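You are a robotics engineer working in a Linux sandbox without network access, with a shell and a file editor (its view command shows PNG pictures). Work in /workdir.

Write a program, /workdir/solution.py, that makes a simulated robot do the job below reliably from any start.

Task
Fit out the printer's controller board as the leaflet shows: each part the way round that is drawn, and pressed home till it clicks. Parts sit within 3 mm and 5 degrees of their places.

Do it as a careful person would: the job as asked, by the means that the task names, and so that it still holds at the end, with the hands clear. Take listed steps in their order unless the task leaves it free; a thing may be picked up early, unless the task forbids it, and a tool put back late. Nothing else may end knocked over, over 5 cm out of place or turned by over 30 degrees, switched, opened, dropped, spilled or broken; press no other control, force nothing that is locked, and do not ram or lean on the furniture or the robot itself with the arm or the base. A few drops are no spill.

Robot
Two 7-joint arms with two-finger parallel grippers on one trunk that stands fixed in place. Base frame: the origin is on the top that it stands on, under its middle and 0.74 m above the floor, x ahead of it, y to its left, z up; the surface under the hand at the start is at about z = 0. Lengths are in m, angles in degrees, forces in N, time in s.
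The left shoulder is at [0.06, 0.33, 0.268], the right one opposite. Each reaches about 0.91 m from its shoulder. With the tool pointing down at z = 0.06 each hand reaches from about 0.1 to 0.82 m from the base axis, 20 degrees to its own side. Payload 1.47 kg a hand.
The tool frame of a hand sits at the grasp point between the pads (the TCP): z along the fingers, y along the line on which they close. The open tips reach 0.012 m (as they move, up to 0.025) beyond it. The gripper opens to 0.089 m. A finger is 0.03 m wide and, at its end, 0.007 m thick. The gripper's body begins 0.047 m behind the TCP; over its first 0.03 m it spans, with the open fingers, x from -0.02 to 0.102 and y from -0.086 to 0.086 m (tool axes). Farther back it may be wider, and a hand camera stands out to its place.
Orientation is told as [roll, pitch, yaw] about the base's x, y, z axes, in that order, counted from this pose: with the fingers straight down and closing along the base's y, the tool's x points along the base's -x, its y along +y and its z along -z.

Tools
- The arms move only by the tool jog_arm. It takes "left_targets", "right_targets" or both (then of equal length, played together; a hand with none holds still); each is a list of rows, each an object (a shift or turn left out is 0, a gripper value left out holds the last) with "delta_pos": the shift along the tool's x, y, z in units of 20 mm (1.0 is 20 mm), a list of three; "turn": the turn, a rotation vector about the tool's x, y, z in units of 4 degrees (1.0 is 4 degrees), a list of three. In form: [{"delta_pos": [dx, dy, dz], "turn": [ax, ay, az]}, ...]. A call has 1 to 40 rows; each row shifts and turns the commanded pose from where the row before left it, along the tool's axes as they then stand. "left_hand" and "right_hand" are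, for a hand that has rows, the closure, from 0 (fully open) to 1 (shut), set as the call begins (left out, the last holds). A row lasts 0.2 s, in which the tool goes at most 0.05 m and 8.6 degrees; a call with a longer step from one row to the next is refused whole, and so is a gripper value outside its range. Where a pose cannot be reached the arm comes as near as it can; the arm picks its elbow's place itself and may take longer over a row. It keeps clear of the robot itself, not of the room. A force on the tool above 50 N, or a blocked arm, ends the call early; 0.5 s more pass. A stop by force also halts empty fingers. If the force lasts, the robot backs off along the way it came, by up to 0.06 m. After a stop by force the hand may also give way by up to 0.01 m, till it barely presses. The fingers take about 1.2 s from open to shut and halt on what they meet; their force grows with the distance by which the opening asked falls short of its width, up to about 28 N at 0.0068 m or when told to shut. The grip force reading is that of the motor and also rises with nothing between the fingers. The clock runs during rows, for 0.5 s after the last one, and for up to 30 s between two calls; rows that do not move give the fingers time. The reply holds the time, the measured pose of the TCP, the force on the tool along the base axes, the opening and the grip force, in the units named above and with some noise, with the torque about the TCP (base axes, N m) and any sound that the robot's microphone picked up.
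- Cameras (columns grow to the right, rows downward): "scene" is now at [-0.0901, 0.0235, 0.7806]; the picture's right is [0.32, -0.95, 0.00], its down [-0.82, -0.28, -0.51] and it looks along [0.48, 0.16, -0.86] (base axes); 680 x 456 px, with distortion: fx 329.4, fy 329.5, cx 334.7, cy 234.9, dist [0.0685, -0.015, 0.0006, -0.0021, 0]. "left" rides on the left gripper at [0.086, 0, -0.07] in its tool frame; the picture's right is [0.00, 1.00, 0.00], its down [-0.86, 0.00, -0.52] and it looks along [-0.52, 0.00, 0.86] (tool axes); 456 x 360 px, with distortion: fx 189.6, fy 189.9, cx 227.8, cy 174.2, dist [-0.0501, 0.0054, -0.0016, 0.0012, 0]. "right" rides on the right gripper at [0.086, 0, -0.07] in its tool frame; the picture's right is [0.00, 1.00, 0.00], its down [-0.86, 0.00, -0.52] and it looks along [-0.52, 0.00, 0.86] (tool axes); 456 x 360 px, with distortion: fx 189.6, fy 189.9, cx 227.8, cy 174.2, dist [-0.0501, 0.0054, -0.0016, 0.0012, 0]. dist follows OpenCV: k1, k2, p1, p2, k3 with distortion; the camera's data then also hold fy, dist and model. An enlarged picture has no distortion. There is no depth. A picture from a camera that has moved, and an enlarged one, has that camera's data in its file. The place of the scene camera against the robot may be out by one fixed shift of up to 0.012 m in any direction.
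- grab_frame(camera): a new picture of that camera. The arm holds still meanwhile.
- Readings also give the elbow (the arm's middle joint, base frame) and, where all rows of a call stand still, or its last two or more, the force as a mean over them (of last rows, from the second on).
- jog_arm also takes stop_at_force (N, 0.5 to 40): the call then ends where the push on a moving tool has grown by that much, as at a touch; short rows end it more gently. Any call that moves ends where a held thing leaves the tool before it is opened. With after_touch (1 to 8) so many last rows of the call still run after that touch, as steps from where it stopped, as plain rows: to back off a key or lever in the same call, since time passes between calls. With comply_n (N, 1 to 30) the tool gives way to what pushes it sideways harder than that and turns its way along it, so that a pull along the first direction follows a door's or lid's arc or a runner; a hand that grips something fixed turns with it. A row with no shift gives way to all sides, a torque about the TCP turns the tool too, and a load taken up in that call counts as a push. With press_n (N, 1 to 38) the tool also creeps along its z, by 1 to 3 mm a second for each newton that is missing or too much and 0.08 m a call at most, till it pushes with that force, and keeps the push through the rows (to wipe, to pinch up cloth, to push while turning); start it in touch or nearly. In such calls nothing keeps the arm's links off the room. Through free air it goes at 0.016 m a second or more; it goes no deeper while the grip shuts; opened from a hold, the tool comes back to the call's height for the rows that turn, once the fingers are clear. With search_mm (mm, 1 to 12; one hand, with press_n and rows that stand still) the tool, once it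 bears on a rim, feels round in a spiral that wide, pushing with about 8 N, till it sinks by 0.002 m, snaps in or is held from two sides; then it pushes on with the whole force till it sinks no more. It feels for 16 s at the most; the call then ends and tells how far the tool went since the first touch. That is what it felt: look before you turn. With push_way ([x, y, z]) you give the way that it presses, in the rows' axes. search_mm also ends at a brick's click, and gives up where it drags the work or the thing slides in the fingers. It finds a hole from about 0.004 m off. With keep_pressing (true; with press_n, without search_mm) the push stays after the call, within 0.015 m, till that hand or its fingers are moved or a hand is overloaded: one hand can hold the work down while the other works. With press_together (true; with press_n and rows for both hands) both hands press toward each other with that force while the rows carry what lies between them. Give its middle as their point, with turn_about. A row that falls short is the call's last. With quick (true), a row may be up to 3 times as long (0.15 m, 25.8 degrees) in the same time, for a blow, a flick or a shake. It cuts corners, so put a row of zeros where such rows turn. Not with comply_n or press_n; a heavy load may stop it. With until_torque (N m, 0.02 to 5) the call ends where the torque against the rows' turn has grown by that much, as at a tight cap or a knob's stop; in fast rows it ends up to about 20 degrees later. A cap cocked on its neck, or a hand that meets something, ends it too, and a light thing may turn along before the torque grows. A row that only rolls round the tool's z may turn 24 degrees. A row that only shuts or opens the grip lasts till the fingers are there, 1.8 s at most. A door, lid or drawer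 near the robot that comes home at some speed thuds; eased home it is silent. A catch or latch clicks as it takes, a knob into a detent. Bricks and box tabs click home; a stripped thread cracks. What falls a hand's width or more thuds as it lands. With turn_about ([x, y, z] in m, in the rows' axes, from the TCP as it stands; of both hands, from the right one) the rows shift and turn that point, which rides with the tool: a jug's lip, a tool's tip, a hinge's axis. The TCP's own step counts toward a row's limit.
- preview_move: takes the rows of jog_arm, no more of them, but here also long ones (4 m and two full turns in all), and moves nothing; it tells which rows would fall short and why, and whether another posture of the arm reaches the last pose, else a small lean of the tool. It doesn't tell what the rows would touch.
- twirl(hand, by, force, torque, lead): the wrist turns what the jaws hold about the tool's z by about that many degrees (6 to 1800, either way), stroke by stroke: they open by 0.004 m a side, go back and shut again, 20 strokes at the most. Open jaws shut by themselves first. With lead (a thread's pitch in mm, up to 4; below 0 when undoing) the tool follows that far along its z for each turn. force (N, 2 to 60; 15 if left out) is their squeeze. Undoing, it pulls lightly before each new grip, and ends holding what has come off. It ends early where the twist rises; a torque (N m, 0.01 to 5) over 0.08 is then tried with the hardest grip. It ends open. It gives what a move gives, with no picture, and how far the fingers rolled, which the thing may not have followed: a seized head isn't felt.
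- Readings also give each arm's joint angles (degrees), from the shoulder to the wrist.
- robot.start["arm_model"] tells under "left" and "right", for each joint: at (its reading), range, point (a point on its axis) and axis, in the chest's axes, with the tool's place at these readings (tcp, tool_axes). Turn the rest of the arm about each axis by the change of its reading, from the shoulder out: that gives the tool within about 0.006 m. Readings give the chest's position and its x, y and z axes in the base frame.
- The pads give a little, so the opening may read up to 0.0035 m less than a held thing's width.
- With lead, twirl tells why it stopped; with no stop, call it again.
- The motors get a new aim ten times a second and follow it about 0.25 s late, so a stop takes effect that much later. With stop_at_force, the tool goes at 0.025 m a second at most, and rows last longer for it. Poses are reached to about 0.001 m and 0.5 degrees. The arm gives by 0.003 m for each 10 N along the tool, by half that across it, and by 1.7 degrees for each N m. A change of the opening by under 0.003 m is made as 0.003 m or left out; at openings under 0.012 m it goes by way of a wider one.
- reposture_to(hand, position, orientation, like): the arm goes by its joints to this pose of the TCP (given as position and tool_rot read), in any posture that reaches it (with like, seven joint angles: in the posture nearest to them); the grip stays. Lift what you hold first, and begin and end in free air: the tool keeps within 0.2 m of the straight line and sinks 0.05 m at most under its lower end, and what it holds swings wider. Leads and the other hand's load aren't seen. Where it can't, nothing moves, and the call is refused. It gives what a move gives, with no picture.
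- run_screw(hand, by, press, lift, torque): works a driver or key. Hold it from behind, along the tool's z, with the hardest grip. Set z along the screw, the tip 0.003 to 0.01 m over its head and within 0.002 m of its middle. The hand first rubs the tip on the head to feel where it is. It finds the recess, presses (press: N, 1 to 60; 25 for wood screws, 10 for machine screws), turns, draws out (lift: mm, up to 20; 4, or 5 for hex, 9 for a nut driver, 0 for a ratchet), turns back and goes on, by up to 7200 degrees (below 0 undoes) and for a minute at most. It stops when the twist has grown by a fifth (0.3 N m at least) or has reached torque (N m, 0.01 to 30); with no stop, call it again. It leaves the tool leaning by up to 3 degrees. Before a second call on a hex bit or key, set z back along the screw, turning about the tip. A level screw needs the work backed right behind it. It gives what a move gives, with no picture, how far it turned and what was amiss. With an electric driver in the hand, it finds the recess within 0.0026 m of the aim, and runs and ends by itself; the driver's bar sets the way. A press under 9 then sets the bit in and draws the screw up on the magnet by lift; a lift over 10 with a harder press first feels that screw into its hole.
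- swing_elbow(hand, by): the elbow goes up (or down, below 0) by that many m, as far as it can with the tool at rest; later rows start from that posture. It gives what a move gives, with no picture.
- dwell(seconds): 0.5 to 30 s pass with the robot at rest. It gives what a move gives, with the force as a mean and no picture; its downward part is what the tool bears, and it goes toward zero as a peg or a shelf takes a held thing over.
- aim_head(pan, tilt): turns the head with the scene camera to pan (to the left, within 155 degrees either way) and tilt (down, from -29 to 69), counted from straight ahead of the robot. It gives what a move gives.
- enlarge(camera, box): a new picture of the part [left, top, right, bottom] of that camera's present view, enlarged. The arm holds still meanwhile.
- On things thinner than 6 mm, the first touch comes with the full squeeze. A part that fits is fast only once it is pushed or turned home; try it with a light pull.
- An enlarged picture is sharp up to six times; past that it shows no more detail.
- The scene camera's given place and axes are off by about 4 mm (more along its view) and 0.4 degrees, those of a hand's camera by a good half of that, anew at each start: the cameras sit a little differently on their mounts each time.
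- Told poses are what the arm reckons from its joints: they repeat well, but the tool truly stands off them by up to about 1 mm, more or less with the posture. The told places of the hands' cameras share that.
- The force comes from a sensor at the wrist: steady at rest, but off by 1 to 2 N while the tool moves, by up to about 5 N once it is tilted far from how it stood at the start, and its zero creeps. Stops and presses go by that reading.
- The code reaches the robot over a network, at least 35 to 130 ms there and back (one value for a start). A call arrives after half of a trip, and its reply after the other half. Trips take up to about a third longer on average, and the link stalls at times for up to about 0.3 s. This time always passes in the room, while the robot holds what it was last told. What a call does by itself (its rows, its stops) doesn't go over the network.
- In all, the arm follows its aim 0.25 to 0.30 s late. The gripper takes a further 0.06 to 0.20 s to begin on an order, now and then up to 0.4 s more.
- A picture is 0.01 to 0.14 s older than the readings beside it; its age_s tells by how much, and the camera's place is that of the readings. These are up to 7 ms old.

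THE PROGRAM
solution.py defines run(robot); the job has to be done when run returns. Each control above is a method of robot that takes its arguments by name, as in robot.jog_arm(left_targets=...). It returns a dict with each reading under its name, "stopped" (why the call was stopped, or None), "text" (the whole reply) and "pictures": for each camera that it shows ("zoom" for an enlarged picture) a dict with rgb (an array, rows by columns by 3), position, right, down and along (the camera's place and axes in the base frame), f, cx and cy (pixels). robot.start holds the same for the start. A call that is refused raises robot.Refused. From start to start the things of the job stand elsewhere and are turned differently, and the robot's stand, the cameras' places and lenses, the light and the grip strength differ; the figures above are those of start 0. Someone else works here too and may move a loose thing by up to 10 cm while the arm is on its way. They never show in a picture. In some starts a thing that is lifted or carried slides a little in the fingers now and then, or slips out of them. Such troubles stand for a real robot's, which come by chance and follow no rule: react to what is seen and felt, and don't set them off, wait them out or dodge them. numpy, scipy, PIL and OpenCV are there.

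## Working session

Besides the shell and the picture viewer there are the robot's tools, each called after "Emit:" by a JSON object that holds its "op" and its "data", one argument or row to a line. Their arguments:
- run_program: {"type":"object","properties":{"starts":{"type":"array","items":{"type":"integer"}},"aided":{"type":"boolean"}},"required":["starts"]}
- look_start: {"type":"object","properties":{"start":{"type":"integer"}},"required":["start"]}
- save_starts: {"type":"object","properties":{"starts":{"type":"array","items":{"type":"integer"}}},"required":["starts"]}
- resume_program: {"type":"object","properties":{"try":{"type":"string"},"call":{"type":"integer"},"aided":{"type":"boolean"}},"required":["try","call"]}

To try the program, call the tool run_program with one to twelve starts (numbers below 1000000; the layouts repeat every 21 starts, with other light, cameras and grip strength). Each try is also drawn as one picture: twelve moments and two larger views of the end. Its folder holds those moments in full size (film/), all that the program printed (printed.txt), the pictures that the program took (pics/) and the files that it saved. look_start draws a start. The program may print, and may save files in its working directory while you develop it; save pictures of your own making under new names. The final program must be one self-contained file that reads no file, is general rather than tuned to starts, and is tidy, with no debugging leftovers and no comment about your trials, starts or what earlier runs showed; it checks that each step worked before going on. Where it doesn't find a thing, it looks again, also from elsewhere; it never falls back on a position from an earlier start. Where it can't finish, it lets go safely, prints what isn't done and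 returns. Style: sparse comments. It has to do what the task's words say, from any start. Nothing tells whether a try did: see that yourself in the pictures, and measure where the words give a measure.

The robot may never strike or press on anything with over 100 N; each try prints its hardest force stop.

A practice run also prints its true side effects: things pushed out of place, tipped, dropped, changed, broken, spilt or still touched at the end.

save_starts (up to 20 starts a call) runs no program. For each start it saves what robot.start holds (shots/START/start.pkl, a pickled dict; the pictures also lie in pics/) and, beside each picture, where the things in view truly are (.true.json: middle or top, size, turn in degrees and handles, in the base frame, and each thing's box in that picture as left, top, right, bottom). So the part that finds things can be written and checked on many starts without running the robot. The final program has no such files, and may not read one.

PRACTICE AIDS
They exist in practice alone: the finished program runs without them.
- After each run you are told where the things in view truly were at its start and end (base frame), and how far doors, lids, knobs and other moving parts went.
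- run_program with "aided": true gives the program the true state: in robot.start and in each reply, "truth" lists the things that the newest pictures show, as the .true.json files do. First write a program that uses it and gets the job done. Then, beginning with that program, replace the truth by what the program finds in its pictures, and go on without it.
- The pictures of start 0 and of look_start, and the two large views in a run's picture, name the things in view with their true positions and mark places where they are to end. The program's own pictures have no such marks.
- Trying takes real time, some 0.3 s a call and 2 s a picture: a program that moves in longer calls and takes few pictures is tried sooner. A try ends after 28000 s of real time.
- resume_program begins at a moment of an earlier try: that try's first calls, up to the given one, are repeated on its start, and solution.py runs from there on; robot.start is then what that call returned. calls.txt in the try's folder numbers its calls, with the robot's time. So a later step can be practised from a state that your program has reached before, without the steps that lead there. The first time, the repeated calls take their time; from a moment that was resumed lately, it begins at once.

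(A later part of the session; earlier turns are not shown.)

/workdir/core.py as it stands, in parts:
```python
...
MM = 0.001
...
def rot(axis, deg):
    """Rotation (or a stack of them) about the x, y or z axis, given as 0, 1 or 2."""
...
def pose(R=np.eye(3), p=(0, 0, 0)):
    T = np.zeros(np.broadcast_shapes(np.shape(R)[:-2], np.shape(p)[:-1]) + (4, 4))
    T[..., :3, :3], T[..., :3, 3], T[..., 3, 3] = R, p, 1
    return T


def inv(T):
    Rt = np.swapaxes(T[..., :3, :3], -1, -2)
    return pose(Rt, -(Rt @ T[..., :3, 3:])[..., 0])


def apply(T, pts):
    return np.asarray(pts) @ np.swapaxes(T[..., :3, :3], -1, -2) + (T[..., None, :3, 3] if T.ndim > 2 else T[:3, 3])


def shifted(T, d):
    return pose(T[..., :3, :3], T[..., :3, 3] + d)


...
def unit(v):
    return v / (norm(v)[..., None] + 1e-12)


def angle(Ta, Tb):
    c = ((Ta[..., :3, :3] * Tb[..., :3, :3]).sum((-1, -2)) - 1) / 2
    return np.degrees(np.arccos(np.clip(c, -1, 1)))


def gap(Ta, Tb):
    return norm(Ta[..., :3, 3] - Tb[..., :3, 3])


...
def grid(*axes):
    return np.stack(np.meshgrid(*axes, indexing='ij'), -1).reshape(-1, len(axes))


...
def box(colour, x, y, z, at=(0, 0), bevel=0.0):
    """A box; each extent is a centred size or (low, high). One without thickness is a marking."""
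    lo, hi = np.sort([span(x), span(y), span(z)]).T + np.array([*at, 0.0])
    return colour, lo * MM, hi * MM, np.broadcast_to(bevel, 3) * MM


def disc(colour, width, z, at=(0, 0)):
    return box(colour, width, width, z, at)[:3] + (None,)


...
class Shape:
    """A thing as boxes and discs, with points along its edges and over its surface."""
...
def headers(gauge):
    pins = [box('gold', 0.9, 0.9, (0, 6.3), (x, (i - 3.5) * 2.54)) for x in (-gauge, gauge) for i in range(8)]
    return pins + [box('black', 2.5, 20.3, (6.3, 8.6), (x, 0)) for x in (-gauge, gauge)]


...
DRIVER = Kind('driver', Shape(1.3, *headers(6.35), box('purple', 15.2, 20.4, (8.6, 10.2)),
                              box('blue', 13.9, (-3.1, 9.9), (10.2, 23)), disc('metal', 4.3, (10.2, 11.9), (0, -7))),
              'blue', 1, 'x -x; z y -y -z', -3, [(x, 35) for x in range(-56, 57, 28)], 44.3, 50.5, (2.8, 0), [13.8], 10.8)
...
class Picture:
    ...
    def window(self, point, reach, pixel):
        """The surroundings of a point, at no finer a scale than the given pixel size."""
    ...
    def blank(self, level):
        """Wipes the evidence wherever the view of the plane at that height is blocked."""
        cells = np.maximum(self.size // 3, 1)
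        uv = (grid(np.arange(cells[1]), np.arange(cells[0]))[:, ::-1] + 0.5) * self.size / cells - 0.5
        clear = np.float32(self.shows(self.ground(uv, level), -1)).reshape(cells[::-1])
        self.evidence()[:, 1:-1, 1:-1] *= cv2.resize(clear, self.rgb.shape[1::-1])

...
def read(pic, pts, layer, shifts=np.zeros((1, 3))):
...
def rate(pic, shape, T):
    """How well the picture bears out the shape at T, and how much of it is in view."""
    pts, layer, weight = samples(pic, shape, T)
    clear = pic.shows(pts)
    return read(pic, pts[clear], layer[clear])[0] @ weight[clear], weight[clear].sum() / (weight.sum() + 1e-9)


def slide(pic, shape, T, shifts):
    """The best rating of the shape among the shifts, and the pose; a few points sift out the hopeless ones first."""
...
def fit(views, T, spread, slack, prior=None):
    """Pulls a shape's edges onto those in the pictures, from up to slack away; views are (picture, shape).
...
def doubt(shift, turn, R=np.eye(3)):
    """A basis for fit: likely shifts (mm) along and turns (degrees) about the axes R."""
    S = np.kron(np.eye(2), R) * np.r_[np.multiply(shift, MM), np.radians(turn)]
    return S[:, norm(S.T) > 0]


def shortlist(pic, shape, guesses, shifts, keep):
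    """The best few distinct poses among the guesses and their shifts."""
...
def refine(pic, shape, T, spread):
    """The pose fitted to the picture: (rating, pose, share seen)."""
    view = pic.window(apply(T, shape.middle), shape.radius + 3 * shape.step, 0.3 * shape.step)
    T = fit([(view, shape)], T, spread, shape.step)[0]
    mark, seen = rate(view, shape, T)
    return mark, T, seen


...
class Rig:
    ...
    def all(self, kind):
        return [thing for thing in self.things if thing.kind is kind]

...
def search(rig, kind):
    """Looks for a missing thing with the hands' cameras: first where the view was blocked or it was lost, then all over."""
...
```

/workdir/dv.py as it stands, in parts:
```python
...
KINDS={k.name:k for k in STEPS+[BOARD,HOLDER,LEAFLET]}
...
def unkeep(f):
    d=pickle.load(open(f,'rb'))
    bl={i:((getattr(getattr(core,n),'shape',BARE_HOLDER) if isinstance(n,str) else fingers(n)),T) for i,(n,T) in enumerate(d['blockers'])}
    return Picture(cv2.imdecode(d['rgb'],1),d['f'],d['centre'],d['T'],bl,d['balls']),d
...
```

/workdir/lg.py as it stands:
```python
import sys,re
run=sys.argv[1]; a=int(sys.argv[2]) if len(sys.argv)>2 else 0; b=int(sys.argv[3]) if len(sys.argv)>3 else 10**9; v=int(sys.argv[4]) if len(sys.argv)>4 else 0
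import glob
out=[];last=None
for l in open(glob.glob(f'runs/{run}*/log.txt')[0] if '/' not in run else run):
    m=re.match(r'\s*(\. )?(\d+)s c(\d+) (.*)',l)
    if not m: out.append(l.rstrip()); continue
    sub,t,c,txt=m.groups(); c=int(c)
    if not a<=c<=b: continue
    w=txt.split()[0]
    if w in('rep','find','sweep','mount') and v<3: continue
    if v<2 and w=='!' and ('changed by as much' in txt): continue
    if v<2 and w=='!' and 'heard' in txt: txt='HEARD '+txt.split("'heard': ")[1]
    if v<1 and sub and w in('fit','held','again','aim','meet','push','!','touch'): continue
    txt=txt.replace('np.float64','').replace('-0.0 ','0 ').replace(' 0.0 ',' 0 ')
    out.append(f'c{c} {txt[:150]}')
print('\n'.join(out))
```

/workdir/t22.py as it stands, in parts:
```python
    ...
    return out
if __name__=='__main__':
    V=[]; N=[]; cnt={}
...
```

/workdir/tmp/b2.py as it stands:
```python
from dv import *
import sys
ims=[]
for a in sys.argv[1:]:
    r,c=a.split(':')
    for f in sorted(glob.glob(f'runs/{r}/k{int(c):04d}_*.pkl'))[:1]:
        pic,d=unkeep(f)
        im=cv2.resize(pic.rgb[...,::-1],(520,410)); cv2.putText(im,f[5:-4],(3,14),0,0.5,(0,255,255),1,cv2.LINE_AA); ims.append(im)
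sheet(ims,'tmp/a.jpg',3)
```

View /workdir/tmp/a.jpg

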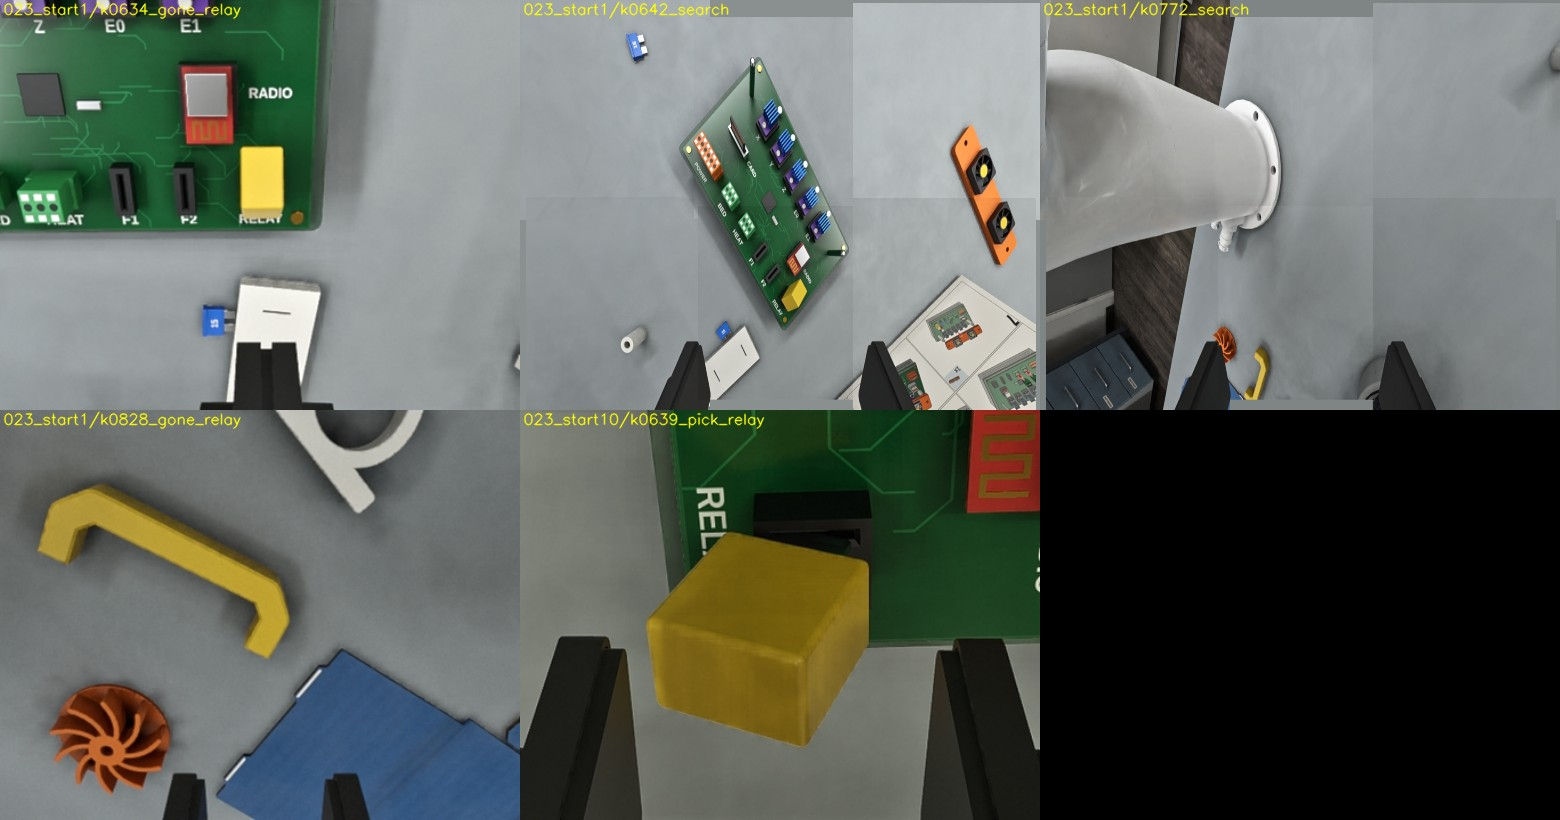

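```bash
cd /workdir && python lg.py 023_start5 440 585 1 | grep -vE "push|aim|^c[0-9]+ !" | cut -c1-140 | head -60; echo; python lg.py 023_start18 60 120 1 | grep -vE "push|aim|^c[0-9]+ !" | cut -c1-140 | head -40; echo;  python lg.py 023_start16 55 80 1 | cut -c1-140 | head -24
```

```text
c440 held narrow terminal stayed 0.92 0.94 slid 0.92 [6.3 -0.1 6.5 0 44.5 -0.1]
c440 fit narrow terminal 0.92 [0.0 0 0 -0.2 0 0.2]
c440 fit board 0.82 [-0.4 0.2 0.2 0 0 -0.1]
c442 rim narrow terminal right -0.33
c443 fit narrow terminal 0.87 [0.2 0.3 0 0.1 0 0.0]
c443 fit board 0.80 [0.0 0.3 0 0.0 0 -0.0]
c445 lower True 8.50 [-0.3 -0.3 0.2]
c447 lower False 3.30 [0.9 2.9 3.3]
c447 lowered narrow terminal -6.41 of 8.00 [-0.8 -0.2 0 0 -0.2 -0.2] [0.9 2.9 3.3] 0
c450 held narrow terminal stayed 0.78 0.86 slid 0.99 [6.1 0 6.7 0.1 43.2 -0.1]
c450 fit narrow terminal 0.76 [0 0 0.1 -0.2 0.2 0.2]
c450 in narrow terminal -10.13 [12.6 0.1 -2.1 0 -42.7 0.2]
c451 TROUBLE the narrow terminal does not go in
c452 lay narrow terminal [340.0 5.0 -0.2]
c454 held narrow terminal stayed 0.24 0.99 slid 0.87 [-11.7 0 0.5 0 -38.8 0.0]
c454 fit narrow terminal 0.68 [0.0 0 0 0.3 0 -0.0]
c458 way narrow terminal [340.1 4.9 7.5] right open 26.00 14.00 tilt 0.13
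c460 again narrow terminal [1.53] 1.00 [3.4 -0.3 -1.6 0 0 0.4]
c462 fit narrow terminal 0.99 [1.5 1.3 5.4 -0.1 0 -0.6]
c464 shut right narrow terminal 14.00 for 14.00 F [28.1] [0.0 1.1 0.7] [-0.2 0.2 -0.6 0.1 0 -0.0]
c466 held narrow terminal stayed 1.21 0.94 slid 1.10 [-2.7 0.1 2.4 0.3 1.5 -0.1]
c466 fit narrow terminal 0.87 [-0.2 -0.3 0.2 0.7 0.3 0.2]
c468 held narrow terminal stayed 1.15 0.94 slid 0.95 [1.9 0 4.8 0.1 23.0 -0.0]
c468 fit narrow terminal 0.91 [0.0 0 0.1 0 0.2 0.1]
c469 again board [1.33] 0.61 [0.3 -0.4 -0.3 0 0 0.0]
c469 fit board 0.89 [0.0 0 0 0 0 0.0]
c471 held narrow terminal stayed 0.96 0.94 slid 0.94 [7.2 0.1 5.7 0 45.7 0.0]
c471 fit narrow terminal 0.96 [0 0.1 0 -0.1 0.1 0.1]
c471 fit board 0.83 [0.3 -0.3 0.3 0 0 0.0]
c473 rim narrow terminal right -0.11
c474 fit narrow terminal 0.97 [0.1 0.1 0 0.0 -0.1 -0.1]
c474 fit board 0.85 [-0.1 0.2 0 0.0 0 -0.0]
c476 lower True 8.00 [0.0 -0.3 -0.2]
c478 lower False 3.40 [0.4 2.3 3.3]
c478 lowered narrow terminal -6.70 of 8.00 [-0.9 0.7 0 0.2 -0.1 -0.1] [0.4 2.3 3.3] 0
c481 held narrow terminal stayed 0.81 0.86 slid 1.00 [6.4 0.1 6.6 0.1 43.9 0.0]
c481 fit narrow terminal 0.65 [0 -0.2 0.1 0.9 -0.3 0.1]
c481 in narrow terminal -9.96 [13.0 -0.9 -2.0 -0.1 -44.4 0.7]
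c482 TROUBLE the narrow terminal does not go in
c483 lay narrow terminal [340.0 5.0 -0.2]
c487 held narrow terminal stayed 0.30 0.97 slid 0.79 [-14.5 0.1 4.7 0 -40.4 0.0]
c487 fit narrow terminal 0.65 [0 0 -0.1 0.3 0 0.1]
c491 way narrow terminal [340.0 4.6 7.3] right open 26.00 14.00 tilt 0.20
c495 again narrow terminal [0.43, 1.84] 1.00 [3.5 0.6 3.8 0 -0.3 -155.2]
c495 way narrow terminal [337.9 1.8 11.0] right open 26.00 14.00 tilt 0.01
c497 again narrow terminal [1.63] 1.00 [-0.4 -0.1 -0.3 0 0 0.4]
c499 fit narrow terminal 0.99 [0.0 0 0.5 0.1 0 -0.2]
c501 shut right narrow terminal 14.00 for 14.00 F [27.9] [0.2 1.1 0.7] [0.3 -0.2 -0.2 -0.2 -0.2 0.1]
c503 held narrow terminal stayed 1.34 0.94 slid 1.31 [1.6 0.1 -1.9 0.1 1.0 -0.0]
c503 fit narrow terminal 0.88 [0 -0.2 0.1 -0.1 0.3 0.1]
c506 held narrow terminal stayed 1.16 0.94 slid 1.19 [-0.6 0 0.7 0 1.5 0.1]
c506 fit narrow terminal 0.83 [0.0 0 0.0 0.1 0 -0.0]
c507 again board [1.33] 0.61 [0.0 0 -0.2 0 0 -0.0]
c507 fit board 0.88 [0.0 -0.1 0 0 0 0.0]
c509 held narrow terminal stayed 0.93 0.94 slid 1.02 [8.1 0.1 4.7 0.1 45.6 0.0]
c509 fit narrow terminal 0.96 [0.0 0 0.0 -0.1 0.1 0.0]
c509 fit board 0.85 [0.1 -0.2 0.2 0 0 0.1]
c511 rim narrow terminal right 0.31
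c512 fit narrow terminal 0.90 [-0.1 -0.2 0 0.1 -0.1 0.0]
c512 fit board 0.82 [0.0 -0.2 0 0.0 0 -0.0]

c62 proud driver 1.61 True [0.2 0.3 -1.6 0.1 -0.1 -0.1]
c65 HEARD 'snap'}
c65 pressed driver 0.21 1
c68 FITTED driver [('motor driver', [0.34, 0.281, 0.056], 127.0, 0)] [339.3 281.6 55.7] 126.55
c68 == driver 1 real 416
c68 way driver [180.2 282.4 7.5] right open 32.40 20.40 tilt 0.00
c70 again driver [1.65, 1.65] 1.00 [0.4 -3.7 0.2 -0.1 0 0.0]
c72 fit driver 0.99 [-0.2 0 -0.3 0 0 0.0]
c74 shut right driver 20.30 for 20.40 F [28.2] [0.7 0.8 1.0] [0.3 -0.6 -0.4 0.1 -0.1 0.2]
c76 held driver stayed 2.26 0.99 slid 2.06 [-2.4 -0.1 1.9 0.1 -0.3 -0.2]
c76 fit driver 0.98 [-0.1 0 0.1 0.3 0 0.4]
c78 held driver stayed 1.74 0.98 slid -0.10 [-2.5 -0.1 -11.4 0.1 -23.0 -0.1]
c78 fit driver 0.97 [0.1 0 0 0.3 -0.3 0.1]
c80 fit driver 0.98 [0 0.4 0.4 0.2 -0.3 0.1]
c82 fit driver 0.99 [0.1 1.1 0.4 0 0 0.1]
c82 meet [-0.5 0 1.6 0.4 0.2 -0.1]
c84 shut left driver 12.80 for 13.00 F [27.6] [-0.6 0.2 0.8] [-0.3 0.1 -0.4 0.2 -0.1 -0.1]
c87 held driver stayed 1.13 0.66 slid 0.06 [4.1 0 7.8 0.1 27.1 -0.0]
c87 fit driver 1.00 [0.1 0 0.1 0.1 0 0.0]
c89 held driver stayed 0.58 0.66 slid 1.29 [-1.1 -0.1 4.5 0.1 0.2 -0.0]
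c89 fit driver 0.95 [0 -0.1 0 -0.3 -0.8 -0.0]
c90 again board [1.38] 0.80 [-0.7 -0.1 0.1 0 0 0.0]
c90 fit board 0.78 [0 -0.1 0.2 0 0 0.0]
c92 held driver stayed 1.30 0.77 slid 1.26 [0.2 0.1 -0.3 0.2 1.8 0.0]
c92 fit driver 0.95 [0 0 0 -0.4 -0.7 -0.1]
c93 again board [1.42] 0.82 [0.2 -0.2 0 0 0.0 0.1]
c93 fit board 0.75 [-0.1 0.1 -0.1 0 0.0 0.0]
c95 held driver stayed 1.18 0.77 slid 0.88 [-6.3 0 8.1 0 -30.1 -0.1]
c95 fit driver 0.95 [0.1 -0.1 0 -1.1 -1.0 -0.0]
c95 fit board 0.83 [-0.1 -0.3 0.5 0 0 -0.0]
c97 rim driver left -1.90
c98 fit driver 0.66 [0.2 -0.2 0 0.7 0.1 0.1]
c98 fit board 0.70 [-0.3 0.5 0 0.0 0 -0.0]
c100 lower True 3.60 [-0.3 -0.2 1.2]
c102 lowered driver -5.35 of 6.20 [-0.6 0 0.0 0.2 0.4 -0.1] [0.4 -0.1 10.0] 0
c105 held driver stayed 0.65 0.54 slid 0.94 [-0.4 -0.1 2.7 -0.1 10.4 0.1]
c105 fit driver 0.86 [0.1 -0.2 -0.1 -0.9 -0.7 -0.1]
c105 in driver -7.56 [-1.6 0 -1.4 0.2 11.7 0.1]
c106 TROUBLE the driver does not go in
c110 held driver stayed 1.02 0.79 slid 1.19 [-3.6 -0.1 3.9 0 -7.9 -0.1]

c57 way driver [295.1 -114.7 7.5] left open 25.00 13.00 tilt 0.23
c59 again driver [-0.81, 1.53] 1.00 [1.3 10.5 12.1 -71.9 71.0 68.1]
c59 way driver [296.4 -92.7 7.5] right open 32.40 20.40 tilt 0.00
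c64 again driver [0.63, 0.62] 1.00 [-1.0 -0.5 -2.1 0.3 0 0.0]
c66 fit driver 0.33 [0.0 -0.6 -1.0 0 0 -0.4]
c66 TROUBLE the driver is not where it was
c67 way driver [297.0 -95.3 7.7] right open 32.40 20.40 tilt 0.00
c69 again driver [0.62, 0.49] 1.00 [0.3 0 0 -0.2 0 -0.0]
c71 fit driver 0.34 [0.0 0 0.3 0 0.0 -0.2]
c71 TROUBLE the driver is not where it was
c72 way driver [297.0 -95.3 7.7] right open 32.40 20.40 tilt 0.00
c74 again driver [0.61, 0.49] 1.00 [0.3 0.1 0.3 -0.6 0 -0.0]
c76 fit driver 0.22 [0.1 0.1 0.2 0 0.0 -0.4]
c76 TROUBLE the driver is not where it was
c77 way driver [296.8 -94.9 7.6] right open 32.40 20.40 tilt 0.00
c79 again driver [0.63, 0.63] 1.00 [0 0.1 -0.2 0.2 0 0.0]
```

```bash
cd /workdir && python lg.py 023_start16 20 60 1 | grep -vE "push|aim" | cut -c1-140 | head -40; python lg.py 023_start3 0 9999 0 | grep -A3 -B6 -m1 "no way" | cut -c1-150; ls runs/023_start16/v0{0,1,2}* | tr '\n' ' '; python tmp/b2.py 023_start16:66 023_start16:71 023_start9:172 023_start9:176 023_start18:98 023_start18:105
```

```text
c21 == driver 0 real 191
c21 way driver [506.6 234.4 7.6] right open 32.40 20.40 tilt 0.00
c24 again driver [1.51, 1.55] 1.00 [-0.2 4.2 -2.5 0.8 0 -0.0]
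c26 fit driver 1.00 [-0.1 0.3 -0.1 0 0 0.2]
c28 shut right driver 20.40 for 20.40 F [27.9] [0.0 0.2 0.1] [-0.3 0.7 0.5 -0.1 0.1 -0.2]
c30 held driver stayed 1.89 1.00 slid 1.92 [-0.3 0 0.8 0.1 -0.4 -0.3]
c30 fit driver 0.99 [0.2 0.1 -0.1 -0.1 0.3 0.5]
c33 held driver stayed 1.91 1.00 slid 1.90 [0.7 0 -0.8 0 0.3 -0.0]
c33 fit driver 0.99 [0.0 0 0.0 0.1 0 0.0]
c36 fit driver 0.88 [-0.1 0.1 0.2 0.1 -0.2 -0.0]
c38 fit driver 0.86 [0.0 -0.1 0.2 0.1 -0.2 -0.2]
c38 meet [0.9 -0.3 0.1 0 0.3 -0.4]
c40 shut left driver 14.00 for 13.90 F [27.2] [0.1 0.7 0.0] [-0.4 -0.1 0.1 -0.1 0.2 -0.1]
c43 held driver stayed 0.92 0.85 slid 0.89 [0 -0.1 0.4 -0.3 2.3 0.2]
c43 fit driver 0.87 [0 -0.1 0.1 0.5 -0.2 -0.1]
c45 held driver stayed 1.06 0.84 slid 1.04 [-0.9 0 1.1 0.1 -0.5 -0.0]
c45 fit driver 0.89 [0 0 0 0 -0.2 -0.0]
c46 again board [1.92, 1.9, 0.96, 1.01] 0.78 [-1.7 0 0.3 0 0 -0.3]
c46 fit board 0.80 [0.0 -0.1 -0.1 0 0 -0.0]
c48 held driver stayed 0.72 0.85 slid 0.91 [-5.9 -0.1 7.3 -0.1 -30.5 0.0]
c48 fit driver 0.79 [0 0.1 0 -1.0 -2.0 0.1]
c49 lay driver [295.0 -115.0 0.0]
c53 held driver stayed 0.73 0.93 slid 0.78 [-2.9 0 3.6 0 0.0 -0.1]
c53 fit driver 0.79 [0.0 0.2 0 0.4 0.4 -0.0]
c57 way driver [295.1 -114.7 7.5] left open 25.00 13.00 tilt 0.23
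c59 again driver [-0.81, 1.53] 1.00 [1.3 10.5 12.1 -71.9 71.0 68.1]
c59 way driver [296.4 -92.7 7.5] right open 32.40 20.40 tilt 0.00
c222 lowered driver -4.91 of 6.20 [0.6 0.1 0 -0.1 -0.2 0.2] [-1.6 -2.8 5.1] 0
c225 in driver -4.82 [-0.3 0.4 1.4 0 0.1 -0.5]
c230 proud driver 1.22 True [-0.1 0 -1.2 -0.1 -0.2 -0.1]
c233 pressed driver -0.38 1
c236 FITTED driver [('motor driver', [0.346, 0.225, 0.056], -134.0, 0)] [347.2 225.4 56.0] -133.91
c236 == driver 4 real 1530
c236 TROUBLE there is no way to take up a driver
c237 way driver [377.8 457.3 11.5] left open 27.20 15.20 tilt 0.00
c246 shut left driver 15.30 for 15.20 F [27.7] [0.0 0.6 0.1] [0.1 0 -0.6 0 -0.2 -0.2]
c248 lay driver [325.0 -205.0 23.0]
runs/023_start16/v001_mount.jpg runs/023_start16/v002_mount.jpg runs/023_start16/v003_mount.jpg runs/023_start16/v004_mount.jpg runs/023_start16/v005_fit_driver.jpg runs/023_start16/v006_fit_driver.jpg runs/023_start16/v007_fit_driver.jpg runs/023_start16/v008_fit_driver.jpg runs/023_start16/v009_fit_driver.jpg runs/023_start16/v010_fit_driver.jpg runs/023_start16/v011_fit_driver.jpg runs/023_start16/v012_fit_board.jpg runs/023_start16/v013_fit_driver.jpg runs/023_start16/v014_fit_driver.jpg runs/023_start16/v015_fit_driver.jpg runs/023_start16/v016_fit_driver.jpg runs/023_start16/v017_fit_driver.jpg runs/023_start16/v018_fit_driver.jpg runs/023_start16/v019_fit_driver.jpg runs/023_start16/v020_fit_driver.jpg runs/023_start16/v021_fit_driver.jpg runs/023_start16/v022_fit_driver.jpg runs/023_start16/v023_fit_driver.jpg runs/023_start16/v024_fit_driver.jpg runs/023_start16/v025_fit_driver.jpg runs/023_start16/v026_fit_board.jpg runs/023_start16/v027_fit_driver.jpg runs/023_start16/v028_fit_board.jpg runs/023_start16/v029_fit_driver.jpg 
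```

View /workdir/tmp/a.jpg

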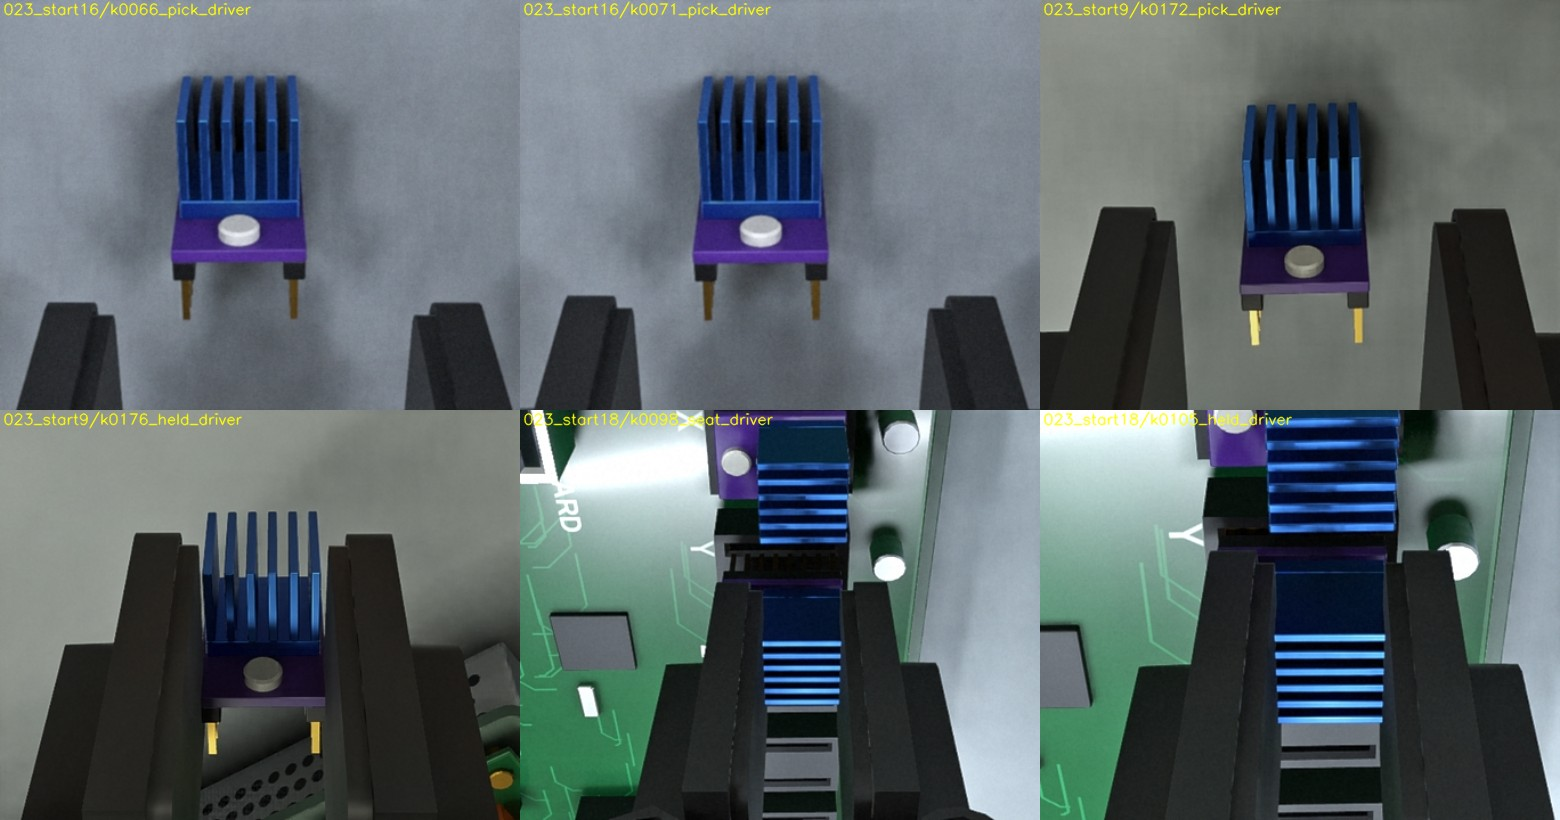

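```bash
cd /workdir && cat src/c_shapes.py; cat ed.py; ls runs/02[34]*/k*_held_*.pkl | sed -E 's/.*_held_//' | sort | uniq -c
```

```text
# ---------------------------------------------------------------- shapes (given in mm)

HUES = {'blue': (210, 28), 'green': (138, 28), 'orange': (23, 13), 'yellow': (50, 14), 'red': (2, 14),
        'purple': (265, 28), 'gold': (42, 16)}
COLOURS = list(HUES) + ['black', 'white', 'metal', 'lacquer']


def span(v):
    return v if isinstance(v, tuple) else (-v / 2, v / 2)


def box(colour, x, y, z, at=(0, 0), bevel=0.0):
    """A box; each extent is a centred size or (low, high). One without thickness is a marking."""
    lo, hi = np.sort([span(x), span(y), span(z)]).T + np.array([*at, 0.0])
    return colour, lo * MM, hi * MM, np.broadcast_to(bevel, 3) * MM


def disc(colour, width, z, at=(0, 0)):
    return box(colour, width, width, z, at)[:3] + (None,)


def spaced(lo, hi, step):
    n = max(1, int(round((hi - lo) / step)))
    return lo + (np.arange(n) + 0.5) * (hi - lo) / n


def box_samples(lo, hi, bevel, step):
    """Edge points (place, direction, the two normals, bevel, smooth) and surface points (place, normal, area)."""
    E, edges, faces = np.eye(3), [], []
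    thin = np.flatnonzero(hi == lo)
    for a, b, c in ((0, 1, 2), (1, 2, 0), (2, 0, 1)):
        for s, t in itertools.product((-1, 1), repeat=2):
            n, m = s * E[b], t * E[c]
            if len(thin):
                facing = E[thin[0]] * np.sign(lo[thin[0]])
                if facing @ (n + m) <= 0:
                    continue
            base, corner = (lo + hi) / 2 + (n + m) * ((hi - lo) / 2 - bevel[a]), max(bevel[b], bevel[c])
            if hi[a] - lo[a] > step / 2:
                for u in spaced(lo[a] + corner, hi[a] - corner, step):
                    edges.append([*np.where(E[a], u, base), *E[a], *(facing if len(thin) else n),
                                  *(facing if len(thin) else m), bevel[a], 0])
        us, vs = (spaced(lo[i], hi[i], max(1.5 * step, (hi - lo)[i] / 14)) for i in (b, c))
        area = (hi - lo)[b] * (hi - lo)[c] / len(us) / len(vs)
        for s, w in ((-1, lo[a]), (1, hi[a])):
            if area and not (len(thin) and s * w < 0):
                faces += [[*(w * E[a] + u * E[b] + v * E[c]), *(s * E[a]), area] for u in us for v in vs]
    return edges, faces


def disc_samples(lo, hi, step):
    r, mid, edges, faces = (hi - lo)[0] / 2, (lo + hi) / 2 * (1, 1, 0), [], []
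    n = max(10, int(2 * np.pi * r / step))
    tall = hi[2] > lo[2]
    heights = spaced(lo[2], hi[2], 1.5 * step)
    for R in rot(2, np.arange(n) * 360 / n):
        out, rim = R[:, 0], mid + r * R[:, 0]
        edges.append([*(rim + hi[2] * Z), *R[:, 1], *(out if tall else Z), *Z, 0, 0])
        if tall:
            edges.append([*(rim + lo[2] * Z), *R[:, 1], *out, *-Z, 0, 0])
            edges += [[*(mid + h * Z), *Z, *(rot(2, 180 / n) @ out), *(rot(2, -180 / n) @ out), r, 1] for h in heights]
            faces += [[*(rim + h * Z), *out, 2 * np.pi * r * (hi - lo)[2] / n / len(heights)] for h in heights]
    spots = grid(*[spaced(-r, r, min(1.5 * step, r))] * 2, [0])
    spots = spots[norm(spots) < r]
    for s, h in ((1, hi[2]), (-1, lo[2]))[:1 + tall]:
        faces += [[*(mid + p + h * Z), *(s * Z), np.pi * r * r / len(spots)] for p in spots]
    return edges, faces


class Shape:
    """A thing as boxes and discs, with points along its edges and over its surface."""

    def __init__(self, step, *solids):
        self.step = step * MM
        edges, faces, bounds = [], [], []
        for i, (colour, lo, hi, bevel) in enumerate(solids):
            e, f = disc_samples(lo, hi, self.step) if bevel is None else box_samples(lo, hi, bevel, self.step)
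            edges += [row + [i] for row in e]
            faces += [row + [COLOURS.index(colour), i] for row in f]
            trim = (hi - lo) * (0.07, 0.07, 0) if bevel is None else 0.3 * np.maximum(np.roll(bevel, 1), np.roll(bevel, 2))
            bounds.append((lo + trim, hi - trim + 1e-9))
        self.edges, self.faces, self.bounds = np.array(edges), np.array(faces), np.array(bounds)
        self.lo, self.hi = np.min([s[1] for s in solids], 0), np.max([s[2] for s in solids], 0)
        self.middle, self.radius = (self.lo + self.hi) / 2, norm(self.hi - self.lo) / 2
        self.rough = Shape(self.radius / 14 / MM, *solids) if self.radius > 20 * self.step else self

    def hides(self, pts, eye, own=None):
        """Which points (own axes) lie behind one of the solids, seen from the eye."""
        near, far = np.float32(0), np.float32(1)
        for p, ray, (lo, hi) in zip(np.float32(pts.T)[..., None], np.float32(eye - pts + 1e-12).T[..., None], np.float32(self.bounds.T)):
            a, b = (lo - p) / ray, (hi - p) / ray
            near, far = np.maximum(near, np.minimum(a, b)), np.minimum(far, np.maximum(a, b))
        hit = near <= far
        if own is not None:
            hit[np.arange(len(pts)), own.astype(int)] = False
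        return hit.any(1)

    def outline(self, eye):
        """The edge points that the eye sees, and their directions."""
        e = self.edges
        view = unit(eye - e[:, :3])
        a, b = (e[:, 6:9] * view).sum(1), (e[:, 9:12] * view).sum(1)
        keep = np.where(e[:, 13] > 0, a * b < 0, np.maximum(a, b) > 0.05)
        e, view, rim = e[keep], view[keep], (a * b < 0)[keep]
        out, side = unit(e[:, 6:9] + e[:, 9:12]), unit(np.cross(e[:, 3:6], view))
        pts = e[:, :3] + e[:, 12:13] * np.where(rim[:, None], side * np.sign((side * out).sum(1))[:, None], out)
        keep = ~self.hides(pts + 3e-5 * out, eye, e[:, 14])
        return pts[keep], e[keep, 3:6]

    def surface(self, eye):
        """The surface points that the eye sees, their apparent areas and colours."""
        f = self.faces
        facing = (f[:, 3:6] * unit(eye - f[:, :3])).sum(1)
        f, facing = f[facing > 0.05], facing[facing > 0.05]
        keep = ~self.hides(f[:, :3] + 1e-5 * f[:, 3:6], eye, f[:, 8])
        return f[keep, :3], (f[:, 6] * facing)[keep], f[keep, 7].astype(int)
def sub(f,a,b,n=1):
    f='/workdir/src/'+f; s=open(f).read(); assert s.count(a)>=1,(f,a); assert n==0 or s.count(a)==n,(f,a,s.count(a)); open(f,'w').write(s.replace(a,b))
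def cut(f,a,b,new):
    f='/workdir/src/'+f; s=open(f).read(); i=s.index(a); j=s.index(b,i+1) if b else len(s); open(f,'w').write(s[:i]+new+s[j:])
     19 card.pkl
    423 driver.pkl
     25 fan_bridge.pkl
     60 fuse.pkl
    103 narrow_terminal.pkl
     16 pillar.pkl
    109 radio.pkl
    102 relay.pkl
     41 wide_terminal.pkl
```

```bash
cd /workdir && cat > t20.py <<'E'
from dv import *
import sys,time
from multiprocessing import Pool
FINS=Shape(1.3,*headers(6.35),box('purple',15.2,20.4,(8.6,10.2)),box('blue',13.9,(-3.1,9.9),(10.2,11.8)),disc('metal',4.3,(10.2,11.9),(0,-7)),
           *[box('blue',1.1,(-3.1,9.9),(11.8,23),(x,0)) for x in np.linspace(-6.4,6.4,6)])
def old(pic,shape,before,tool):
    R=tool[:3,:3]
    view=pic.window(apply(before,shape.middle),shape.radius+0.012,0.3*shape.step)
    pivot=tool@pose(p=0.018*Z)
    guesses=pivot@pose(rot(1,np.arange(-40,41,8.0)))@inv(pivot)@before
    shifts=grid(np.arange(-3,3.1)*MM,[0],np.arange(-4,11)*MM)@R.T
    slid=max((refine(view,shape,T,doubt((1,0.4,3),(1,10,1),R)) for T in shortlist(view,shape,guesses,shifts,2)),key=lambda t:t[0])
    stayed=refine(view,shape,before,doubt((0.6,0.4,0.6),(1,1.5,1),R))
    return slid[1] if slid[0]>stayed[0]+0.15 else before
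def fine(pic,shape,T,spread):
    views=[(pic.window(apply(T,shape.middle),shape.radius+0.006,0.14*MM),shape)]
    S=fit(views,T,spread,1.2*MM,T)[0]
    return fit(views,S,spread,0.5*MM,T)
def new(pic,shape,before,tool,w=1.0,pen=0.008,base=0.12):
    R=tool[:3,:3]
    view=pic.window(apply(before,shape.middle),shape.radius+0.012,0.3*shape.step)
    pivot=tool@pose(p=0.018*Z)
    shifts=grid(np.arange(-4,4.1,0.8)*MM,[0],np.arange(-5,7.1,0.8)*MM)@R.T
    view.blank(apply(before,shape.middle)[2])
    def judge(T,spread):
        T=fit([(view,shape)],T,spread,0.7*shape.step)[0]
        T,found=fit([(view,shape)],T,spread,0.4*MM)
        return rate(view,shape,T)[0]+w*found,T
    stayed=judge(before,doubt((0.6,0.4,0.6),(1,1.5,1),R))
    turns=np.arange(-40,41,4.0)
    tr=[slide(view,shape,T,shifts) for T in pivot@pose(rot(1,turns))@inv(pivot)@before]
    best=[]
    for i in np.argsort([pen*abs(a)-t[0] for a,t in zip(turns,tr)]):
        if len(best)<3 and all(abs(i-j)>1 for j in best): best.append(i)
    c=[judge(tr[i][1],doubt((1,0.4,1),(1,3,1),R)) for i in best]
    c=[(m-base-pen*angle(T,before),T) for m,T in c]
    return max(c+[(stayed[0],before)],key=lambda t:t[0])[1]
def one(f):
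    pic,d=unkeep(f); K=KINDS[f.split('_held_')[1][:-4].replace('_',' ')]; tool=d['tool']; T0=tool@d['held']
    pic.blockers={k:b for k,b in pic.blockers.items() if gap(b[1],T0)>1e-6 or b[0] is not K.shape}
    rng=np.random.default_rng(len(f)+int(f.split('/k')[1][:4])); out={}
    pivot=tool@pose(p=0.018*Z)
    P=[pivot@pose(rot(1,s*rng.uniform(6,13)),(rng.uniform(-2,2)*MM,0,rng.uniform(-3.5,0)*MM))@inv(pivot)@T0 for s in (-1,1)]
    for name,fn,shape in [('old',old,K.shape),('new',new,K.shape)]+[('fins',new,FINS)]*(K is DRIVER):
        t=time.time(); r=[fine(pic,shape,fn(pic,shape,T,tool),doubt((0.6,0.4,0.5),(1.5,3,1.5),tool[:3,:3])) for T in [T0]+P]
        foot=lambda A,B:(angle(A,B),gap(A,B)*1000)
        out[name]=(*foot(r[0][0],T0),*np.max([foot(r[0][0],x[0]) for x in r[1:]],0),r[0][1],(time.time()-t)/3)
    return f,K.name,out
if __name__=='__main__':
    fs=[]
    for k in sys.argv[2:]:
        a=sorted(glob.glob(f'runs/02[34]*/k*_held_{k}.pkl')); n=int(sys.argv[1]); fs+=[a[i] for i in np.unique(np.linspace(0,len(a)-1,n).astype(int))]
    if 'driver' in sys.argv: fs+=['runs/023_start18/k0105_held_driver.pkl','runs/023_start18/k0089_held_driver.pkl','runs/023_start16/k0048_held_driver.pkl']
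    if 'narrow_terminal' in sys.argv: fs+=['runs/023_start5/k0450_held_narrow_terminal.pkl','runs/023_start5/k0481_held_narrow_terminal.pkl']
    res=Pool(2).map(one,fs); pickle.dump(res,open('tmp/t20.pkl','wb'))
    for k in dict.fromkeys(r[1] for r in res):
        for v in ('old','new','fins'):
            a=np.array([r[2][v] for r in res if r[1]==k and v in r[2]])
            if len(a): print(k,v,len(a),'moved',((a[:,0]>4)|(a[:,1]>1.5)).sum(),'big',(a[:,0]>20).sum(),'incons',((a[:,2]>3)|(a[:,3]>1)).sum(),'med',np.median(a,0).round(2))
E
OMP_NUM_THREADS=1 timeout 560 python t20.py 50 driver narrow_terminal relay fuse radio
```

```text
driver old 53 moved 6 big 1 incons 48 med [0.39 0.1  2.89 3.18 0.95 0.19]
driver new 53 moved 3 big 0 incons 42 med [0.36 0.1  1.36 2.06 0.95 0.27]
driver fins 53 moved 7 big 0 incons 43 med [0.39 0.13 1.62 2.04 0.92 0.37]
narrow terminal old 52 moved 8 big 6 incons 50 med [0.34 0.16 5.06 3.32 0.84 0.15]
narrow terminal new 52 moved 3 big 1 incons 46 med [0.31 0.14 1.48 2.94 0.85 0.21]
relay old 50 moved 1 big 0 incons 48 med [0.48 0.18 2.13 3.57 0.87 0.13]
relay new 50 moved 6 big 0 incons 42 med [0.63 0.22 1.53 2.55 0.88 0.18]
fuse old 50 moved 1 big 0 incons 50 med [0.52 0.15 8.29 5.17 0.89 0.13]
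fuse new 50 moved 2 big 0 incons 46 med [0.52 0.15 2.65 2.92 0.89 0.19]
radio old 50 moved 4 big 1 incons 49 med [0.37 0.11 6.17 4.41 0.96 0.16]
radio new 50 moved 7 big 0 incons 41 med [0.38 0.12 1.31 2.   0.96 0.22]
```

```bash
cd /workdir && cat > tmp/h1.py <<'E'
import glob,re
for f in sorted(glob.glob('runs/02[234]_*/log.txt')):
    L=open(f).read().split('\n')
    for i,l in enumerate(L):
        m=re.search(r'c(\d+) held (.*?) stayed (\S+) (\S+) slid (\S+) \[(.*)\]',l)
        if m and float(m[5])>float(m[3])+0.15:
            v=[float(x) for x in m[6].split()]
            if abs(v[4])>20: continue
            prev=next((x.split()[2+(x[0]==' ')] for x in L[i-1::-1] if re.search(r'c\d+ (shut|rep|lowered|again board|fit board)',x)),'')
            nxt=next((x for x in L[i:i+40] if re.search(r'c\d+ (rim|meet|TROUBLE|lay|in) ',x)),'')
            print(f[5:-8],m[1],m[2][:6],m[3],m[5],v[0],v[2],v[4],'after',prev,'|',re.sub(r'.*?c\d+ ','',nxt)[:60])
E
python tmp/h1.py; grep -h " rim " runs/023*/log.txt | grep -v '!' | awk '{print $NF}' | sort -n | awk '{a[NR]=$1} END{print NR, a[1],a[int(NR*.05)],a[int(NR*.25)],a[int(NR*.5)],a[int(NR*.75)],a[int(NR*.95)],a[NR]}'
```

```text
023_start1 67 driver 0.85 2.02 -2.4 0.3 -0.7 after shut | meet [-1.0 1.7 1.2 0.3 -0.4 0.2]
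023_start1 131 driver 0.83 2.08 -0.6 -1.4 -0.6 after shut | meet [-1.4 1.6 1.4 0.5 0.2 -0.0]
023_start1 334 radio 0.47 0.63 -2.0 2.0 -0.4 after rep | TROUBLE the radio does not land on the rim of its seat
023_start10 530 wide t 0.80 1.95 -0.8 3.3 1.1 after rep | meet [-0.2 0.1 1.3 -0.0 0.2 0.2]
023_start15 149 driver 1.79 1.98 0.0 -0.2 1.5 after rep | meet [-2.5 -0.0 0.0 -0.1 -0.2 -0.2]
023_start15 173 driver 0.55 0.86 -3.4 3.4 2.8 after lowered | in driver -8.21 [1.9 -0.3 -2.0 0.3 2.8 0.0]
023_start16 665 relay 1.27 1.46 -2.1 3.0 2.0 after shut | rim relay right -0.99
023_start16 769 relay 1.19 1.34 -2.0 2.3 2.3 after rep | rim relay right -0.62
023_start16 806 relay 0.61 0.87 -4.7 5.7 -19.6 after shut | lay relay [160.0 -40.0 0.0]
023_start18 89 driver 0.58 1.29 -1.1 4.5 0.2 after rep | rim driver left -1.90
023_start18 105 driver 0.65 0.94 -0.4 2.7 10.4 after lowered | in driver -7.56 [-1.6 -0.0 -1.4 0.2 11.7 0.1]
023_start18 110 driver 1.02 1.19 -3.6 3.9 -7.9 after rep | lay driver [340.0 5.0 0.0]
023_start18 115 driver 0.76 1.25 1.3 2.1 4.2 after rep | TROUBLE the driver slipped out of the fingers
023_start18 143 driver 0.52 1.18 -1.1 4.5 2.8 after shut | rim driver left -1.32
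023_start18 263 driver 0.66 1.08 -0.0 1.6 0.0 after rep | rim driver left 0.02
023_start18 302 driver 1.00 2.38 0.9 1.8 2.9 after rep | meet [0.5 0.4 0.9 0.3 -0.0 -0.1]
023_start18 338 driver 0.84 1.24 -0.8 2.7 0.3 after rep | rim driver left -0.66
023_start5 226 driver 0.94 1.09 -3.2 4.0 1.7 after shut | lay driver [340.0 5.0 0.0]
023_start5 572 narrow 0.35 0.64 -1.4 6.2 7.7 after shut | lay narrow terminal [332.2 -17.8 6.8]
023_start5 576 narrow 0.51 0.70 -3.1 4.1 1.5 after rep | lay narrow terminal [332.2 -17.8 6.8]
023_start5 595 narrow 0.53 0.85 -6.2 6.7 -2.9 after rep | TROUBLE the narrow terminal does not land on the rim of its 
023_start5 944 fuse 0.48 0.71 -6.1 3.6 -17.1 after shut | lay fuse [295.0 -175.0 0.0]
023_start9 347 radio 0.48 0.70 2.6 -5.3 9.0 after rep | TROUBLE a pose is out of reach
024_start10 30 relay 0.59 1.33 -2.1 5.6 12.4 after shut | meet [1.5 0.1 -0.9 0.1 0.2 -0.2]
024_start10 52 relay 0.71 1.24 -2.4 6.4 2.1 after rep | TROUBLE the relay does not land on the rim of its seat
024_start10 87 relay 1.00 1.28 -2.4 4.5 3.4 after shut | rim relay left -1.87
024_start9 33 radio 0.57 0.79 1.6 -4.0 7.2 after rep | TROUBLE the radio is not where it was
133 -1.92 -0.99 -0.27 0.09 0.51 1.38 2.85
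```

```bash
cd /workdir && cat > t21.py <<'E'
from t20 import *
import re
def one(f):
    pic,d=unkeep(f); K=KINDS[f.split('_seat_')[1][:-4].replace('_',' ')]; tool=d['tool']; T0=tool@d['held']
    pic.blockers={k:b for k,b in pic.blockers.items() if gap(b[1],T0)>1e-6 or b[0] is not K.shape}
    R=tool[:3,:3]; out={}
    for name,shape in [('box',K.shape)]+[('fins',FINS)]*(K is DRIVER):
        T=fine(pic,shape,T0,doubt((1,0.5,0.05),(1,2,1),R))[0]
        ray=unit(apply(T,shape.middle)-pic.eye); S=np.c_[doubt((0.5,0.5,0.5),(1,2,1),R),np.r_[ray*0.02,0,0,0]]
        r=[]
        for s in (-0.002,0.002):
            U,found=fine(pic,shape,shifted(T,s*ray),S)
            r.append(((apply(U,shape.middle)-apply(T,shape.middle))@R[:,2])*1000)
        out[name]=r
    return K.name+' %.0f'%(abs(d['held'][1,0])>0.7),out
if __name__=='__main__':
    fs=[]
    for lg in sorted(glob.glob('runs/023_*/log.txt')):
        for m in re.finditer(r'c(\d+) rim (\D+) (left|right) (\S+)',open(lg).read()):
            fs+=glob.glob(lg[:-7]+f'k{int(m[1])+1:04d}_seat_*.pkl')
    res=Pool(2).map(one,fs)
    for k in sorted(set(r[0] for r in res)):
        for v in ('box','fins'):
            a=np.array([r[1][v] for r in res if r[0]==k and v in r[1]])
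            if len(a): print(k,v,len(a),'mean',a.mean(0).round(2),'sd',a.std(0).round(2))
E
OMP_NUM_THREADS=1 timeout 560 python t21.py
```

```text
card 0 box 6 mean [-2.   -1.91] sd [1.73 1.76]
driver 0 box 39 mean [0.28 2.11] sd [1.34 1.37]
driver 0 fins 39 mean [-0.43 -0.28] sd [0.67 0.68]
driver 1 box 21 mean [-0.07  0.01] sd [0.55 0.6 ]
driver 1 fins 21 mean [-0.31 -0.22] sd [0.67 0.7 ]
fuse 0 box 2 mean [-0.76 -0.72] sd [0.1 0.1]
fuse 1 box 5 mean [-0.08 -0.05] sd [0.3 0.3]
narrow terminal 0 box 8 mean [-0.6  -0.55] sd [0.33 0.31]
narrow terminal 1 box 7 mean [-0.46 -0.43] sd [0.43 0.44]
pillar 0 box 3 mean [0.17 0.19] sd [0.18 0.19]
pillar 1 box 1 mean [-0.13 -0.12] sd [0. 0.]
radio 0 box 10 mean [0.35 0.42] sd [0.31 0.38]
radio 1 box 13 mean [1.02 1.16] sd [0.62 0.56]
relay 0 box 6 mean [-0.07 -0.06] sd [0.75 0.75]
relay 1 box 3 mean [-0.31 -0.29] sd [0.26 0.26]
wide terminal 0 box 2 mean [-0.83 -0.81] sd [0.37 0.37]
wide terminal 1 box 4 mean [-0.5  -0.48] sd [0.22 0.22]
```

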